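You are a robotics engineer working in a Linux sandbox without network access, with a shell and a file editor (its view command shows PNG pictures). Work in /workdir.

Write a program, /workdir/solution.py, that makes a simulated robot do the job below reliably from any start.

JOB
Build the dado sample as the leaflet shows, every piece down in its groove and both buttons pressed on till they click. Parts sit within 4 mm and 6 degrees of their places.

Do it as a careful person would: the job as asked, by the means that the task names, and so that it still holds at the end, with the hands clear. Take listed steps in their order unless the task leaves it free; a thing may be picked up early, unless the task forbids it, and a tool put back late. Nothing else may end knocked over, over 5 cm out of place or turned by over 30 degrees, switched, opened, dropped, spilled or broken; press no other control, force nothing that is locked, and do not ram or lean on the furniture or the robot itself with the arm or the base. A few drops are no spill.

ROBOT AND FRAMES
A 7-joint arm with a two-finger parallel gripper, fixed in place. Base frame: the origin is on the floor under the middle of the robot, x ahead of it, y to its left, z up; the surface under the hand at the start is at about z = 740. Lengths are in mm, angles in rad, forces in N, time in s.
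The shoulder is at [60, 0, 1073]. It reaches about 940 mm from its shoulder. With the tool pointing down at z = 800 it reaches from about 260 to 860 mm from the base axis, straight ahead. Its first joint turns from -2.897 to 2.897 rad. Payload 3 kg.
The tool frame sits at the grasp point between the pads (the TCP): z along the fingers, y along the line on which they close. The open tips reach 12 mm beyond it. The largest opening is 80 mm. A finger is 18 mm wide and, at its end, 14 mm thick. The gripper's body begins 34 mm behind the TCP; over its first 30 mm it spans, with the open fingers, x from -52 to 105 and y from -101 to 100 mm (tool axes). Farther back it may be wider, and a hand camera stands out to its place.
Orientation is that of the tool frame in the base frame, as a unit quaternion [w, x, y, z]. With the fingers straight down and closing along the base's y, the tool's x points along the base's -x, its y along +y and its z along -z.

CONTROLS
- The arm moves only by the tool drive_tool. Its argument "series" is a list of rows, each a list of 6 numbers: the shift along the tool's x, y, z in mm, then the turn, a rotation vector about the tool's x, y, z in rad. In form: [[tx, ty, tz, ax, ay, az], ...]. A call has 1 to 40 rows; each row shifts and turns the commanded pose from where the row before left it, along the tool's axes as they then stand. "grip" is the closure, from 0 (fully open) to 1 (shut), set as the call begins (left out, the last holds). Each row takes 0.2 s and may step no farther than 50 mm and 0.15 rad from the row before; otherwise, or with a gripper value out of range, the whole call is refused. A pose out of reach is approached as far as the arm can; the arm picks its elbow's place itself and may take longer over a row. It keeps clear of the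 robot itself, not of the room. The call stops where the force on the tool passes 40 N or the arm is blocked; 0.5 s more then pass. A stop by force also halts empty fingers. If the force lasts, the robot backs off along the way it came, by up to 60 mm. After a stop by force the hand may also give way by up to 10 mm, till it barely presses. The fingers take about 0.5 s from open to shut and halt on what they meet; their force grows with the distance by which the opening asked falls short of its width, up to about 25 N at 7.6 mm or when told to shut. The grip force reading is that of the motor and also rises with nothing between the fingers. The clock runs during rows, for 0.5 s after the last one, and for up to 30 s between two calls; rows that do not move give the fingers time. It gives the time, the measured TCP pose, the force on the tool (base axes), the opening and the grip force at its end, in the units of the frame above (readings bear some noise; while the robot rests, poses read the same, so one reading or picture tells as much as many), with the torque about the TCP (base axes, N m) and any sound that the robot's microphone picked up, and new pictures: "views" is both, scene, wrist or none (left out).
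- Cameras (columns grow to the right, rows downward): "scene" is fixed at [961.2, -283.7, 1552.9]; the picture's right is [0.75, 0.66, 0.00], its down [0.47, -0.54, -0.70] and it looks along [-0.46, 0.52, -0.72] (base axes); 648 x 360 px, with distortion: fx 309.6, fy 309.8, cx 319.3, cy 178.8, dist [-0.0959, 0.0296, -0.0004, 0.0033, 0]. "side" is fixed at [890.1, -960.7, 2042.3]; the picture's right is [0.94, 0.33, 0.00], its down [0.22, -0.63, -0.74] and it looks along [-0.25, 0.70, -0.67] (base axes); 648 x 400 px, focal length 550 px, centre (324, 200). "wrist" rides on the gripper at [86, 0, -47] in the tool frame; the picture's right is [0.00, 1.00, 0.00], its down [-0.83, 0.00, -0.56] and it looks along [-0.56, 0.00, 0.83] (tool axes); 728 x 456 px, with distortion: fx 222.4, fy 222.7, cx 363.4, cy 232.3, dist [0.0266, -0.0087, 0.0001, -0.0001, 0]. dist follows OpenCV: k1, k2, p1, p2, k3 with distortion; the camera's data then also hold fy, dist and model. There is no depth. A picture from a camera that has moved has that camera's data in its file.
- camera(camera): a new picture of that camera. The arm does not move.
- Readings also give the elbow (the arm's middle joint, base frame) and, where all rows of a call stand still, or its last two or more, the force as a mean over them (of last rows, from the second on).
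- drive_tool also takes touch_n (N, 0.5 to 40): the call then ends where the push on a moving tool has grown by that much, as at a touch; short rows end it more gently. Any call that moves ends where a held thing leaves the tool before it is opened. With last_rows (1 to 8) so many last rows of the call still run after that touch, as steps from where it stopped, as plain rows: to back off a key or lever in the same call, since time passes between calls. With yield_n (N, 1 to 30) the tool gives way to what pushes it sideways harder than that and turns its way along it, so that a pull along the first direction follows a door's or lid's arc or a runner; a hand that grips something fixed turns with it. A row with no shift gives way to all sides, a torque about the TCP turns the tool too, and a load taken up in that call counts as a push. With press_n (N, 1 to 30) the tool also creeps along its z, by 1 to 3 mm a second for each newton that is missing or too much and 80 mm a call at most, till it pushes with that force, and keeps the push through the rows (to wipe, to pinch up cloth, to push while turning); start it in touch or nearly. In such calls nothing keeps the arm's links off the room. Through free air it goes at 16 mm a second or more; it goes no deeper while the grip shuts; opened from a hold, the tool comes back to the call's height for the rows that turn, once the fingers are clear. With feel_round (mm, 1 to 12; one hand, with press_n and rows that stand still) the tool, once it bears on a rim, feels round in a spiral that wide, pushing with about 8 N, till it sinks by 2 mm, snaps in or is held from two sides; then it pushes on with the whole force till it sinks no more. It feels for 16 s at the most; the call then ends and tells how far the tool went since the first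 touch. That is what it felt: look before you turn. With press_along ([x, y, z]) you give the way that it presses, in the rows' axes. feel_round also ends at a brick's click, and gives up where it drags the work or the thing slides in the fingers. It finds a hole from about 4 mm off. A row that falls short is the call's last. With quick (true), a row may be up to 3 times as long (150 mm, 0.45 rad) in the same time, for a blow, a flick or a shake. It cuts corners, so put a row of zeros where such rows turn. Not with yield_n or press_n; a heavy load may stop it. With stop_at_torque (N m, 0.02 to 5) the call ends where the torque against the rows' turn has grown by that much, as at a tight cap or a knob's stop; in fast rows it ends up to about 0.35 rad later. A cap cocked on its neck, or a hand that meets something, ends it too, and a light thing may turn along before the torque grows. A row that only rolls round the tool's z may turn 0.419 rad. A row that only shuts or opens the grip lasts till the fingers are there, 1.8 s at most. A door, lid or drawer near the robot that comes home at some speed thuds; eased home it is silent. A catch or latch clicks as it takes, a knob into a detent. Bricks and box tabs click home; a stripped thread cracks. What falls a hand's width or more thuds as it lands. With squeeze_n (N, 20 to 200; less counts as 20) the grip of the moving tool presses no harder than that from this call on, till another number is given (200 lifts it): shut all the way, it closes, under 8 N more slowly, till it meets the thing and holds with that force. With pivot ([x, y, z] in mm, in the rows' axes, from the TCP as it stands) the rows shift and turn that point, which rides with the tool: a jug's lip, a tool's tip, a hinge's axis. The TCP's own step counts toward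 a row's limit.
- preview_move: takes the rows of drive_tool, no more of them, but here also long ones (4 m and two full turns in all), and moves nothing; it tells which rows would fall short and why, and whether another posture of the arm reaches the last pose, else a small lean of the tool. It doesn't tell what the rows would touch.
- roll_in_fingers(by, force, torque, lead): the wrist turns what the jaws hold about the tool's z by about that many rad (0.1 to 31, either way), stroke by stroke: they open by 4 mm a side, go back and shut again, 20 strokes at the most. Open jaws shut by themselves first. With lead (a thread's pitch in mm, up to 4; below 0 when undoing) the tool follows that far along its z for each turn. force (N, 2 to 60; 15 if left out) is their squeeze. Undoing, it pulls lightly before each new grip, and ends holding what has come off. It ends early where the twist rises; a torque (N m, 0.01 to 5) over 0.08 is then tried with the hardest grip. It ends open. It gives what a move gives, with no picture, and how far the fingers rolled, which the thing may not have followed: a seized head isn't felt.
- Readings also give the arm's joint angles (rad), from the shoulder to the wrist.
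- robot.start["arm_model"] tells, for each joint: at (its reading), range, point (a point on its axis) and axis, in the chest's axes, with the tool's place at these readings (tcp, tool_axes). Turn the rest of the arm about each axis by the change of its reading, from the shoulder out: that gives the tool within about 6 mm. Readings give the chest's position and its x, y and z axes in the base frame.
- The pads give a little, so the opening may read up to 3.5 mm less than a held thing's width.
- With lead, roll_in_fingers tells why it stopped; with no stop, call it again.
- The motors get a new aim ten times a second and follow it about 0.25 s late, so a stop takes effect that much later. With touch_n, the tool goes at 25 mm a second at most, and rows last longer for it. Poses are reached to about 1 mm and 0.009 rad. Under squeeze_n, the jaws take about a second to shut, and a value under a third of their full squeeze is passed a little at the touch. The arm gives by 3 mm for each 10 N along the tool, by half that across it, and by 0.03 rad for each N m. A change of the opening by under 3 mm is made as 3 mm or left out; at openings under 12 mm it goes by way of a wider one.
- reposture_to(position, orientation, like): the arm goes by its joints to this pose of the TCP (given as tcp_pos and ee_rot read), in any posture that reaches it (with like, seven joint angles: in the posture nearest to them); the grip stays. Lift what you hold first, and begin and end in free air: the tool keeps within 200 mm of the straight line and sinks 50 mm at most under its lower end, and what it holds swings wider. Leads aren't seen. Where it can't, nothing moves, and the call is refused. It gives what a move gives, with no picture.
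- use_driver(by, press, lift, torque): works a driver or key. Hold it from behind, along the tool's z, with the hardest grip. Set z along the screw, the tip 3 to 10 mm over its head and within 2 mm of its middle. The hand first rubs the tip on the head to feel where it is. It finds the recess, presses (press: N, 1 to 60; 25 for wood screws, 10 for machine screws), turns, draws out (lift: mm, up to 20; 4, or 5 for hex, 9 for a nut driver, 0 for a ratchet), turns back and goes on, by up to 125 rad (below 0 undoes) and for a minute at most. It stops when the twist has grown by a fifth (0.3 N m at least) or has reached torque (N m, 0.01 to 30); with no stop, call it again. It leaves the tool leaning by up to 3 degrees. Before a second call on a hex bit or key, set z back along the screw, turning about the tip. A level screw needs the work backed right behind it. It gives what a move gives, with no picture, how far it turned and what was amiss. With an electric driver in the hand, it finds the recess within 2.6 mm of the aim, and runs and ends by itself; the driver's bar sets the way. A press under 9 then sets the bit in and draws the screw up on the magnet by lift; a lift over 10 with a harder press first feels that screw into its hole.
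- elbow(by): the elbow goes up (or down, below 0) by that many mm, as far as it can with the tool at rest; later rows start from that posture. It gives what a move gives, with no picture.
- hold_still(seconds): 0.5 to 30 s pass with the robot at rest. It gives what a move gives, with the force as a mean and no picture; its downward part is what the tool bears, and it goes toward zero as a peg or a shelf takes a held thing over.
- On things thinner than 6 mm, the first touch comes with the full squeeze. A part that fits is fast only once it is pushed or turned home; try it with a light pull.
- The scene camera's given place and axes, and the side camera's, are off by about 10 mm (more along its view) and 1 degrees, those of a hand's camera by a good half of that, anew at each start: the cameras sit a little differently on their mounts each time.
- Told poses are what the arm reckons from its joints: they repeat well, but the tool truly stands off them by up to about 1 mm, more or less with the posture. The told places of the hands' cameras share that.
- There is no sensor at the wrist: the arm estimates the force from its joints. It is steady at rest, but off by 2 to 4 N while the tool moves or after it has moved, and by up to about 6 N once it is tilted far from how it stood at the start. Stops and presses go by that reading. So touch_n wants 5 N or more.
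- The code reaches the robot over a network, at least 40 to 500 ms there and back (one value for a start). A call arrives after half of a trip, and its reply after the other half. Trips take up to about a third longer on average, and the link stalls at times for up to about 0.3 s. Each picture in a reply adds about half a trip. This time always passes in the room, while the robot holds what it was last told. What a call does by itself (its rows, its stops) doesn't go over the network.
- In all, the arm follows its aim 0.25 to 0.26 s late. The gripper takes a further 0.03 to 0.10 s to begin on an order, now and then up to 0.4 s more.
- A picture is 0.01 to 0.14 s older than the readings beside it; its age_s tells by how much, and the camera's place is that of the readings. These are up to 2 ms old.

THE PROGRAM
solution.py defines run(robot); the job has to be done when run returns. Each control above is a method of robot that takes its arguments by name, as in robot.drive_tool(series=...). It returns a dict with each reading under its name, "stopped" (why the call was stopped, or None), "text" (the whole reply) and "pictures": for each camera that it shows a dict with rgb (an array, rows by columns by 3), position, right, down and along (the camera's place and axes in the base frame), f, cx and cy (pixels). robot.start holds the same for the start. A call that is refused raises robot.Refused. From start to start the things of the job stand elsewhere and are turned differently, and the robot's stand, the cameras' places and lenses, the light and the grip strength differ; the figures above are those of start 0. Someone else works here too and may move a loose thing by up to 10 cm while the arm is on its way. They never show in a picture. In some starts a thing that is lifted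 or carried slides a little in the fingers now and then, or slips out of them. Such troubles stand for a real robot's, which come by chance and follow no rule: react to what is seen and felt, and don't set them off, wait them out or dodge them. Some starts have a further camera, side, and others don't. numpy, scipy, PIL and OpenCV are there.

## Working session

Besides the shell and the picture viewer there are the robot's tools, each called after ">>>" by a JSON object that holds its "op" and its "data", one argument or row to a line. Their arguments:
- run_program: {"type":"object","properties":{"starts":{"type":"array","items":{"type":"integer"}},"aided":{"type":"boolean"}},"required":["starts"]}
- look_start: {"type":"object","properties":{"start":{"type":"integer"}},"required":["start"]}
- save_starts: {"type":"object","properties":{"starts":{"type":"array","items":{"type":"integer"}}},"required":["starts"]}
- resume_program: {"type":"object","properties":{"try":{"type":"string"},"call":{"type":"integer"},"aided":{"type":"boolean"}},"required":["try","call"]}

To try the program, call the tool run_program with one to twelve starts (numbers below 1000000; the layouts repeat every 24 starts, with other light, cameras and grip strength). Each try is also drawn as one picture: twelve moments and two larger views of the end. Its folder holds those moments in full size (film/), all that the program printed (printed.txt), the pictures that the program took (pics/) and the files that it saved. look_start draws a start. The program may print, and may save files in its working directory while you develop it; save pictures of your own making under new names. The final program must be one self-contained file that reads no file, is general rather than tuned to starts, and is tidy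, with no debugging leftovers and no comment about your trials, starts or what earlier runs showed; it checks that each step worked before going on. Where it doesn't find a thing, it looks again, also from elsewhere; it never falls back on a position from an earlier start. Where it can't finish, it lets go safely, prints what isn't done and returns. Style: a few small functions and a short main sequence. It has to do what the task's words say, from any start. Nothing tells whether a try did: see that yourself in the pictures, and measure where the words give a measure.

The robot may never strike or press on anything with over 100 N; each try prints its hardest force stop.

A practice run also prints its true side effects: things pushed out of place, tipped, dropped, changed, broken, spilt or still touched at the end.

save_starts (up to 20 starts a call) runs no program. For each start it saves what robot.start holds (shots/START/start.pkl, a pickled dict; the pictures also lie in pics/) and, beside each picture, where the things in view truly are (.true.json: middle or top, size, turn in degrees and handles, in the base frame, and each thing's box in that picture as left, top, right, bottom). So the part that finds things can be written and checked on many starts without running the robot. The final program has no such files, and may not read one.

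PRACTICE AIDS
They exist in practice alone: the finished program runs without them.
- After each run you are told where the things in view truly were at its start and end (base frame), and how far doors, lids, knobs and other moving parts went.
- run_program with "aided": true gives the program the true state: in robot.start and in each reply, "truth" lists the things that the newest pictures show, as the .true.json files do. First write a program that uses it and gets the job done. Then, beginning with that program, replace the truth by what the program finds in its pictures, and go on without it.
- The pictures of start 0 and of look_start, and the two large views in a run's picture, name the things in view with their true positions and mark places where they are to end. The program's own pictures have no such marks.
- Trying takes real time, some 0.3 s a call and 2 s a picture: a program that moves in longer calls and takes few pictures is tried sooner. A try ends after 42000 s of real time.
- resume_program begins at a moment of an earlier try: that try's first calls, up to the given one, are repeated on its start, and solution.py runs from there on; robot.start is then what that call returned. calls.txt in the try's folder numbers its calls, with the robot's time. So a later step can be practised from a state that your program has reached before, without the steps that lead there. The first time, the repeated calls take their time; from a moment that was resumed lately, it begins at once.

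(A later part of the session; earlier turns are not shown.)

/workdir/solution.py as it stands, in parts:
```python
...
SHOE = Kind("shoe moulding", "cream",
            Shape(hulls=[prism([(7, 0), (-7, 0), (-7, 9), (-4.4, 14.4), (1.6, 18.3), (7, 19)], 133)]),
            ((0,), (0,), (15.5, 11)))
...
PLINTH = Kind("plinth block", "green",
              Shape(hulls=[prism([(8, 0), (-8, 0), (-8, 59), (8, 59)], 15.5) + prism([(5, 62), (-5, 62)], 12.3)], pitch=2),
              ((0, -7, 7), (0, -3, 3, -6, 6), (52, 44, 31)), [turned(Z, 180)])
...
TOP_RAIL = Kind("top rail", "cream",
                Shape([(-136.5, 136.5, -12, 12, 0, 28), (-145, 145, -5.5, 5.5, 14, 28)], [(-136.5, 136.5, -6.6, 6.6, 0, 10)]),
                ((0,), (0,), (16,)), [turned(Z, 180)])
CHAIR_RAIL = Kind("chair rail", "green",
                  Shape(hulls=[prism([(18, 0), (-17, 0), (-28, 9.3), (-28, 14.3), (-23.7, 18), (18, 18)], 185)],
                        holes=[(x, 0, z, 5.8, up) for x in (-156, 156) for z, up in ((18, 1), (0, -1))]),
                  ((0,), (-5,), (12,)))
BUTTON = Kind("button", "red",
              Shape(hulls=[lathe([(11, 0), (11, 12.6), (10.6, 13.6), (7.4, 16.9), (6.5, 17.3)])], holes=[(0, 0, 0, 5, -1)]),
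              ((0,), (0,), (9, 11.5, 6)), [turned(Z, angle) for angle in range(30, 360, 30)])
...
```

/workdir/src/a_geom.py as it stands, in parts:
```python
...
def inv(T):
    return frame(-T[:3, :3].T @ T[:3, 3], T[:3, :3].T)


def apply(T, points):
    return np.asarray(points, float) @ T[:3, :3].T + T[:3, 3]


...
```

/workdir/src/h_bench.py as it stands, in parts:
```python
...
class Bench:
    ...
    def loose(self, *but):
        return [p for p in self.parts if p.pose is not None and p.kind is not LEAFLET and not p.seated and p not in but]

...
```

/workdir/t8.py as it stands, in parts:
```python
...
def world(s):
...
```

```bash
cd /workdir; cat v/a.txt v/b.txt | sed 's/-0\b/0/g' | grep -E "== (1[6-9]|2[0-3]) "; ps aux | grep t8.py | head -3; export OMP_NUM_THREADS=1; python - <<'E'
from t8 import *
for s in (1,5,6,7,9,10,11,12,13,14,17,19):
    P,K,b=world(s);print(s,'robot',apply(inv(K),(0,0,752)).round()[:2],'shoulder',apply(inv(K),(60,0,752)).round()[:2])
    for p in b.loose():
        T=inv(K)@p.pose
        if p.kind in (SHOE,TOP_RAIL,CHAIR_RAIL) and (abs(T[0,3])>3 or T[0,0]<.999) or p.kind is PLINTH and T[2,2]<.5 or p.kind is BUTTON and s in (1,11,13,17,19): print('    ',p.kind.name,apply(T,p.kind.shape.middle).round(),'x',T[:3,0],'z',T[:3,2])
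E
```

```text
== 16 Pbea 0/0 g12/12@451,-237|Pbea 0/0 g12/12@379,-245|pos -15/-15 g6/12@-492,-173|pos -15/75 g8/12|Pbea 0/0 g12/12@339,-189|pli 0/0 g12/12@-516,-253|pli -45/-45 g10/4|pli 0/0 g12/12@-516,-253|pli -45/-45 g10/4 61
== 18 Pbea 0/0 g12/12@403,-229|Pbea 0/0 g12/12@19,-149|pli 0/0 g12/12@-468,-253|pli -45/-45 g10/4|Pbea 0/0 g12/10@331,-245|pli 0/0 g5/12@-460,-245|pli -45/-45 g10/4 70
agent     4601  0.0  0.0   4320  2640 ?        S    17:12   0:00 grep t8.py
1 robot [-101. -669.] shoulder [ -58. -627.]
     chair rail [-168. -297.   -2.] x [-1.   -0.02 -0.  ] z [-0.  0.  1.]
     top rail [  -0. -184.   14.] x [-1.  0. -0.] z [-0.  0.  1.]
     button [-364.   51.    9.] x [ 0.71  0.71 -0.  ] z [-0.  0.  1.]
     button [297.  82.  -3.] x [ 0.71  0.71 -0.  ] z [-0.  0.  1.]
5 robot [-151. -769.] shoulder [-108. -726.]
     top rail [  -0. -184.   14.] x [-1.  0. -0.] z [-0.  0.  1.]
     shoe moulding [  24. -144.   10.] x [1.   0.04 0.  ] z [-0.  0.  1.]
6 robot [-150. -669.] shoulder [-108. -626.]
     chair rail [ -85. -279.    7.] x [-0.99  0.1   0.02] z [-0.   -0.26  0.97]
     top rail [ -50. -175.   14.] x [-1.   -0.03  0.  ] z [0. 0. 1.]
     plinth block [-488.  -73.   -3.] x [-0.46 -0.89  0.  ] z [-0.89  0.46  0.  ]
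7 robot [  51. -721.] shoulder [  93. -678.]
     top rail [  27. -179.   14.] x [-1.    0.02 -0.  ] z [-0.  0.  1.]
9 robot [-150. -720.] shoulder [-192. -677.]
     top rail [  -0. -184.   14.] x [-1.  0. -0.] z [-0.  0.  1.]
     plinth block [152. 110.   4.] x [ 0. -0. -1.] z [-0.02  1.   -0.  ]
     plinth block [-482.  -83.    4.] x [-0.  0.  1.] z [-0.99 -0.16 -0.  ]
10 robot [   1. -670.] shoulder [  43. -628.]
     chair rail [ -62. -275.    7.] x [ 0.99 -0.1  -0.03] z [-0.01 -0.32  0.95]
     top rail [  -0. -184.   14.] x [-1.  0. -0.] z [-0.  0.  1.]
     plinth block [-475. -119.   -4.] x [ 0.28 -0.96  0.  ] z [-0.96 -0.28 -0.  ]
     plinth block [247. 107.  -3.] x [-0.77  0.64 -0.  ] z [0.64 0.77 0.  ]
11 robot [-201. -669.] shoulder [-158. -626.]
     chair rail [ -56. -262.    9.] x [-1.    0.07  0.  ] z [ 0. -0.  1.]
     top rail [  -0. -184.   14.] x [-1.  0.  0.] z [ 0. -0.  1.]
     button [-283. -296.   -2.] x [0.71 0.71 0.  ] z [-0.  0. -1.]
     button [308.  92.  -2.] x [0.71 0.71 0.  ] z [ 0. -0.  1.]
12 robot [-251. -719.] shoulder [-209. -676.]
     top rail [   0. -184.   14.] x [-1.  0.  0.] z [ 0. -0.  1.]
13 robot [-200. -670.] shoulder [-158. -627.]
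     chair rail [  11. -277.    5.] x [ 1. -0. -0.] z [ 0.   -0.53  0.85]
     top rail [  -0. -184.   14.] x [-1. -0. -0.] z [-0.  0.  1.]
     button [ 468. -138.   -2.] x [0.71 0.71 0.  ] z [ 0. -0. -1.]
     button [-332.  -33.    9.] x [0.71 0.71 0.  ] z [-0.  0.  1.]
14 robot [-250. -669.] shoulder [-208. -627.]
     chair rail [  59. -275.    7.] x [-1.    0.09  0.02] z [ 0.   -0.25  0.97]
     top rail [  -0. -184.   14.] x [-1. -0. -0.] z [-0. -0.  1.]
17 robot [-151. -769.] shoulder [-151. -709.]
     top rail [  -0. -184.   14.] x [-1. -0. -0.] z [-0.  0.  1.]
     button [127.  95.  -2.] x [ 0.  1. -0.] z [ 0. -0. -1.]
     button [-331.   62.    9.] x [ 0.  1. -0.] z [-0.  0.  1.]
19 robot [ -99. -719.] shoulder [ -57. -677.]
     chair rail [ 162. -271.    8.] x [0.99 0.12 0.04] z [ 0.   -0.3   0.96]
     button [ -86. -248.    9.] x [ 0.71  0.71 -0.  ] z [0. 0. 1.]
     button [136. 106.  -3.] x [ 0.71  0.71 -0.  ] z [0. 0. 1.]
```

```bash
pkill -f t8.py; cd /workdir; ls; wc -l src/*; cat build.sh
```

```text
__pycache__
build.sh
cache
devlog.py
known.py
lib.py
mk0.py
mont.py
old
pics
rec.py
runs
shots
solution.py
src
start0
t1.py
t10.py
t11.py
t12.py
t13.py
t14.py
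t15.py
t2.py
t3.py
t4.py
t5.py
t6.py
t7.py
t8.py
t9.py
tab.py
tmain.py
v
  125 src/a_geom.py
   22 src/b2_kit.py
   67 src/b3_parts.py
   88 src/b_shapes.py
   87 src/c_arm.py
  163 src/e_vision.py
   29 src/f_find.py
   94 src/g_arm.py
  280 src/h_bench.py
  129 src/i_plan.py
   90 src/j_work.py
 1174 total
#!/bin/bash
# usage: build.sh main.py [more.py]  -> solution.py
cd /workdir; cat src/a_geom.py src/b_shapes.py src/b2_kit.py src/b3_parts.py src/c_arm.py src/e_vision.py src/f_find.py src/g_arm.py $(ls src/h_*.py src/i_*.py src/j_*.py 2>/dev/null) "$@" > solution.py; python -m py_compile solution.py
```

```bash
cd /workdir; cat src/a_geom.py src/b_shapes.py src/b2_kit.py src/b3_parts.py
```

```text
import functools
import itertools
from collections import namedtuple

import cv2
import numpy as np
from scipy import ndimage
from scipy.spatial import ConvexHull, cKDTree
from scipy.spatial.transform import Rotation

X, Y, Z = np.eye(3)


# ---------------------------------------------------------------- geometry

def unit(v):
    return v / np.linalg.norm(v, axis=-1, keepdims=True)


def frame(pos=(0, 0, 0), rot=None):
    """A 4x4 pose from a position and a rotation (matrix or rotation vector)."""
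    T = np.eye(4)
    T[:3, 3] = pos
    if rot is not None:
        rot = np.asarray(rot, float)
        T[:3, :3] = rot if rot.ndim == 2 else cv2.Rodrigues(rot)[0]
    return T


def turned(axis, degrees):
    return frame(rot=np.radians(degrees) * np.asarray(axis, float))


def shifted(T, by):
    return frame(by) @ T


def inv(T):
    return frame(-T[:3, :3].T @ T[:3, 3], T[:3, :3].T)


def apply(T, points):
    return np.asarray(points, float) @ T[:3, :3].T + T[:3, 3]


def rotvec(R):
    return Rotation.from_matrix(R[:3, :3]).as_rotvec()


def apart(A, B):
    """Distance (mm) and angle (degrees) between two poses."""
    return np.linalg.norm(A[:3, 3] - B[:3, 3]), np.degrees(np.linalg.norm(rotvec(inv(A) @ B)))


def between(A, B, mm=4.0, degrees=0.7):
    """Poses along the straight way from A (left out) to B."""
    dist, angle = apart(A, B)
    n = int(max(1, np.ceil(dist / mm), np.ceil(angle / degrees)))
    turn = rotvec(inv(A) @ B)
    return [frame(A[:3, 3] + (B[:3, 3] - A[:3, 3]) * k, (A @ frame(rot=turn * k))[:3, :3])
            for k in np.arange(1, n + 1) / n]


class Boxes:
    """A set of oriented boxes: middles c, axes R and half sizes h."""

    def __init__(self, c, R, h):
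        self.c, self.R, self.h = c, R, h

    @staticmethod
    def of(spans):
        """From rows of (x0, x1, y0, y1, z0, z1)."""
        s = np.array(spans, float).reshape(-1, 3, 2)
        return Boxes(s.mean(2), np.tile(np.eye(3), (len(s), 1, 1)), np.ptp(s, axis=2) / 2)

    @staticmethod
    def join(sets):
        sets = [Boxes.of([])] + list(sets)
        return Boxes(*(np.concatenate([getattr(s, k) for s in sets]) for k in "cRh"))

    def at(self, T):
        return Boxes(apply(T, self.c), T[:3, :3] @ self.R, self.h)

    def take(self, which):
        return Boxes(self.c[which], self.R[which], self.h[which])

    def grown(self, by):
        return Boxes(self.c, self.R, self.h + by)

    def corners(self):
        signs = np.array(list(itertools.product((-1, 1), repeat=3)))
        return (self.c[:, None] + np.einsum("bij,bkj->bki", self.R, signs * self.h[:, None])).reshape(-1, 3)

    def local(self, points):
        return np.einsum("bji,nbj->nbi", self.R, points[:, None] - self.c)

    def depth(self, points):
        """How far each point lies outside the boxes (below 0: inside)."""
        return (np.abs(self.local(points)) - self.h).max(2).min(1, initial=1e3)

    def hides(self, eye, points, slack=0.6):
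        """Which points have a box between them and the eye."""
        way, to_box = points - eye, self.c - eye
        reach = np.linalg.norm(way, axis=1)
        n, b = np.nonzero((to_box ** 2).sum(1) - (way @ to_box.T / reach[:, None]) ** 2 < (self.h ** 2).sum(1))
        start, way = self.local(eye[None])[0][b], np.einsum("nji,nj->ni", self.R[b], way[n]) + 1e-9
        low, high = (-self.h[b] - start) / way, (self.h[b] - start) / way
        inside = np.minimum(np.maximum(low, high).min(1), 1) - np.maximum(np.minimum(low, high).max(1), 0)
        return np.bincount(n[inside * reach[n] > slack], minlength=len(points)) > 0

    def gap(self, other, far=30.0):
        """The least distance to other boxes by separating axes (below 0: overlap), far at most."""
        spread = [np.einsum("bij,bj->bi", np.abs(s.R), s.h) for s in (self, other)]
        i, j = np.nonzero((np.abs(self.c[:, None] - other.c) - spread[0][:, None] - spread[1] < far).all(2))
        if not len(i):
            return far
        A, B = self.R[i].transpose(0, 2, 1), other.R[j].transpose(0, 2, 1)
        axes = np.concatenate([A, B, np.cross(A[:, :, None], B[:, None]).reshape(-1, 9, 3)], 1)
        size = np.linalg.norm(axes, axis=2)
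        span = np.abs(axes @ (self.c[i] - other.c[j])[:, :, None])
        span -= np.abs(axes @ self.R[i]) @ self.h[i][:, :, None] + np.abs(axes @ other.R[j]) @ other.h[j][:, :, None]
        return min(far, np.where(size > 1e-3, span[:, :, 0] / np.maximum(size, 1e-3), -1e9).max(1).min())


NOTHING = Boxes.of([])


# ---------------------------------------------------------------- shapes

def carve(spans, cuts):
    """Boxes that are left of the spans when the cuts are taken out."""
    spans = [np.array(s, float).reshape(3, 2) for s in spans]
    for cut in np.array(cuts, float).reshape(-1, 3, 2):
        left = []
        for s in spans:
            if (np.minimum(s[:, 1], cut[:, 1]) <= np.maximum(s[:, 0], cut[:, 0])).any():
                left.append(s)
                continue
            for axis, end in itertools.product((2, 1, 0), (0, 1)):
                if s[axis, 0] < cut[axis, end] < s[axis, 1]:
                    left.append(s.copy())
                    left[-1][axis, 1 - end] = s[axis, end] = cut[axis, end]
        spans = left
    return spans


def along_edge(a, b, pitch):
    n = int(np.clip(np.linalg.norm(b - a) / pitch, 1, 36))
    return a + (b - a) * ((np.arange(n) + 0.5) / n)[:, None]


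def prism(profile, half):
    """Corners of a (y, z) profile drawn out along x."""
    return [(x, y, z) for x in (-half, half) for y, z in profile]


def lathe(profile, sides=20):
    """Corners of a (radius, z) profile turned about z."""
    return [(r * np.cos(a), r * np.sin(a), z) for r, z in profile for a in np.arange(sides) * 2 * np.pi / sides]


class Shape:
    """A thing made of boxes less cuts, of convex hulls, and of round holes (x, y, z, radius, facing) drawn on it.

    It keeps points on its edges, each with the edge's way and the normals of the two faces that meet there.
    """

    def __init__(self, spans=(), cuts=(), hulls=(), holes=(), pitch=3.0, bulk=None):
        self.solid = Boxes.of(carve(spans, cuts))
        self.bulk = Boxes.join([self.solid, Boxes.of(bulk or [np.c_[np.min(h, 0), np.max(h, 0)] for h in hulls])])
        rows = [*self._box_edges([*spans, *cuts], pitch), *self._hull_edges(hulls, pitch), *self._rims(holes)]
        self.points, self.ways, self.face_a, self.face_b = np.array(rows).transpose(1, 0, 2)
        self.crease = (self.face_a * self.face_b).sum(1) < 0.77
        self.corners = np.concatenate([self.solid.corners(), *hulls])
        self.corners = self.corners[ConvexHull(self.corners).vertices]
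        self.low, self.high = self.corners.min(0), self.corners.max(0)
        self.middle, self.size = (self.low + self.high) / 2, self.high - self.low

    def _box_edges(self, spans, pitch):
        quarters = np.array([(1, 1), (1, -1), (-1, -1), (-1, 1)])
        for s, k in itertools.product(np.array(spans, float).reshape(-1, 3, 2), range(3)):
            i, j = (k + 1) % 3, (k + 2) % 3
            across = np.eye(3)[[i, j]]
            for corner in itertools.product(s[i], s[j]):
                ends = np.array(corner) @ across + np.outer(s[k], np.eye(3)[k])
                for p in along_edge(*ends, pitch):
                    filled = self.solid.depth(p + 0.2 * quarters @ across) < 1e-6
                    if filled.sum() % 2:
                        out = -quarters[filled].sum(0)
                        yield p, np.eye(3)[k], out[0] * across[0], out[1] * across[1]

    def _hull_edges(self, hulls, pitch):
        for corners in hulls:
            hull = ConvexHull(corners)
            for f, k in itertools.product(range(len(hull.simplices)), range(3)):
                g = hull.neighbors[f, k]
                normals = hull.equations[[f, g], :3]
                if f < g and normals[0] @ normals[1] < 0.9999:
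                    a, b = hull.points[np.delete(hull.simplices[f], k)]
                    points = along_edge(a, b, pitch)
                    yield from ((p, unit(b - a), *normals) for p in points[self.solid.depth(points) > 0.1])

    @staticmethod
    def _rims(holes):
        for (x, y, z, r, facing), a in itertools.product(holes, np.arange(16) * np.pi / 8):
            out = np.array([np.cos(a), np.sin(a), 0])
            yield (x, y, z) + r * out, np.cross(Z, out), facing * Z, np.zeros(3)

    def facing(self, eye, index):
        """Those of the indexed edge points that show as an edge to an eye given in the shape's frame."""
        to_eye = unit(eye - self.points[index])
        a, b = (to_eye * self.face_a[index]).sum(1), (to_eye * self.face_b[index]).sum(1)
        return index[np.where(self.crease[index], np.maximum(a, b) > 0.05, a * b < 0)]


# ---------------------------------------------------------------- the kit (mm; x along the base, y to its back, z up from the board)

def both_ends(span):
    return [span, (-span[1], -span[0], *span[2:])]


TABLE_Z, BOARD_THICK, BASE_TOP = 740.0, 12.0, 30.0
RACK_X, RACK_YS = 265.0, (-200, -140, -80, -20)
BOARD_SPAN = (-430, 430, -265, 65, -BOARD_THICK, 0)
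TABLE_SPAN = (-610, 610, -322, 505, -BOARD_THICK - 40, -BOARD_THICK)
BOARD = Shape([BOARD_SPAN])
KIT = Shape(
    [BOARD_SPAN, (-186, 186, -55, 40, 0, BASE_TOP), *both_ends((235, 295, -225, 25, 0, 20)),
     *both_ends((334, 386, -98, -62, 0, 14)), *both_ends((334, 386, -16, 36, 0, 26)),
     *both_ends((100, 120, -85, -77, 0, 16)), *both_ends((100, 120, -107, -99, 0, 16))],
    [(-146.5, 146.5, -6.6, 6.6, 18, BASE_TOP), (-136.8, 136.8, -23, -9.8, 20, BASE_TOP),
     (-133.8, 133.8, -41, -25.8, 25, BASE_TOP), *both_ends((146.5, 165.5, -12.5, 12.5, 8, BASE_TOP)),
     *both_ends((139.9, 172.1, -35.6, -18.4, 18, BASE_TOP)),
     *[s for y in RACK_YS for s in both_ends((244, 286, y - 6.6, y + 6.6, 0, 20))],
     *both_ends((343.8, 376.2, -88.6, -71.4, 0, 14)), *both_ends((350.4, 369.6, -2.6, 22.6, 0, 26))], pitch=4)


class Kind:
    """A sort of part. Its origin is the middle of its foot, z is up and its front looks to -y.

    spots: x, y and z values of where the pads may sit. alike: turns that leave it as it was.
    flips: turns after which it fills about the same room. faces: the ways in which it can rest.
    """

    def __init__(self, name, colour, shape, spots=(), alike=(), lean=None):
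        self.name, self.colour, self.shape, self.spots, self.round = name, colour, shape, spots, len(alike) > 1
        self.alike, self.flips = [np.eye(4)] + [self.about_middle(turn) for turn in alike], [np.eye(4)]
        for R in () if lean else Rotation.create_group("O").as_matrix():
            flip = self.about_middle(frame(rot=R))
            if np.abs(np.abs(R) @ shape.size - shape.size).max() < 6.5 and not any(self.same(flip, f) for f in self.flips):
                self.flips.append(flip)
        ups = [turned(X, lean)] if lean else [turned(X, a) for a in (0, 90, 180, 270)] + [turned(Y, 90), turned(Y, 270)]
        self.faces = [up[:3, :3] for up in ups if np.abs(up[2, :3]) @ shape.size < 265]

    def same(self, A, B, mm=3.0, degrees=10.0):
        """Whether two poses of such a part are as good as one."""
        A, B = (T @ frame(self.shape.middle) for T in (A, B))
        if self.round:
            return apart(A, B)[0] < mm and A[:3, 2] @ B[:3, 2] > np.cos(np.radians(degrees))
        return any(np.less(apart(A @ frame(rot=like[:3, :3]), B), (mm, degrees)).all() for like in self.alike)

    def about_middle(self, turn):
        return frame(self.shape.middle) @ turn @ frame(-self.shape.middle)


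SHOE = Kind("shoe moulding", "cream",
            Shape(hulls=[prism([(7, 0), (-7, 0), (-7, 9), (-4.4, 14.4), (1.6, 18.3), (7, 19)], 133)]),
            ((0,), (0,), (15.5, 11)))
SKIRTING = Kind("skirting board", "green",
                Shape(hulls=[prism([(6, 0), (-6, 0), (-6, 38.3), (2, 48), (6, 48)], 136)],
                      bulk=[(-136, 136, -6, 6, 0, 41), (-136, 136, -3.8, 6, 41, 44.5), (-136, 136, -1, 6, 44.5, 48)]),
                ((0,), (0,), (35, 24)))
POST = Kind("post", "cream",
            Shape([(-18, 18, -15, 15, 22, 150), (-9, 9, -12, 12, 0, 22)], both_ends((9, 18, -6.5, 6.5, 22, 150)),
                  [lathe([(5, 150), (5, 175.5), (3, 178)])], pitch=2),
            ((0, -10, 10), (0, -7, 7), (144, 120, 95, 65, 35)), [turned(Z, 180)])
PLINTH = Kind("plinth block", "green",
              Shape(hulls=[prism([(8, 0), (-8, 0), (-8, 59), (8, 59)], 15.5) + prism([(5, 62), (-5, 62)], 12.3)], pitch=2),
              ((0, -7, 7), (0, -3, 3, -6, 6), (52, 56, 44, 31)), [turned(Z, 180)])
BEADBOARD = Kind("beadboard", "green",
                 Shape([(-20.2, 15.2, -6, 6, 0, 122), (15.2, 20.2, -1.9, 1.9, 0, 122)],
                       [(-20.2, -14.7, -2.6, 2.6, 0, 122)], pitch=2),
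                 ((-2, -7, 4), (0, -4, 4), (112, 100, 80, 61)), [turned(X, 180)])
TOP_RAIL = Kind("top rail", "cream",
                Shape([(-136.5, 136.5, -12, 12, 0, 28), (-145, 145, -5.5, 5.5, 14, 28)], [(-136.5, 136.5, -6.6, 6.6, 0, 10)]),
                ((0,), (0,), (16,)), [turned(Z, 180)])
CHAIR_RAIL = Kind("chair rail", "green",
                  Shape(hulls=[prism([(18, 0), (-17, 0), (-28, 9.3), (-28, 14.3), (-23.7, 18), (18, 18)], 185)],
                        holes=[(x, 0, z, 5.8, up) for x in (-156, 156) for z, up in ((18, 1), (0, -1))]),
                  ((0,), (-5,), (12, 15, 18, 20)))
BUTTON = Kind("button", "red",
              Shape(hulls=[lathe([(11, 0), (11, 12.6), (10.6, 13.6), (7.4, 16.9), (6.5, 17.3)])], holes=[(0, 0, 0, 5, -1)]),
              ((0,), (0,), (11.5, 14, 6.5)), [turned(Z, angle) for angle in range(30, 360, 30)])
LEAFLET = Kind("leaflet", "paper", Shape([(-210, 210, 0, 297, -2, 0), (-2, 2, -6, 0, -2, 0)], pitch=10), lean=60)


# The leaflet's steps: what, where its foot belongs, and the heights above that at which it enters something.
STEPS = [(SHOE, (0, -33.4, 25), (5,)), (SKIRTING, (0, -16.4, 20), (10,)),
         *[(POST, (x, 0, 8), (22,)) for x in (-156, 156)], *[(PLINTH, (x, -27, 18), (12,)) for x in (-156, 156)],
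         (BEADBOARD, (-126, 0, 18), (140, 12)), *[(BEADBOARD, (x, 0, 18), (122, 12)) for x in range(-90, 91, 36)],
         (BEADBOARD, (126, 0, 18), (140, 122, 12)), (TOP_RAIL, (0, 0, 130), (14,)), (CHAIR_RAIL, (0, 0, 158), (28,)),
         *[(BUTTON, (x, 0, 176), (10,)) for x in (-156, 156)]]
```

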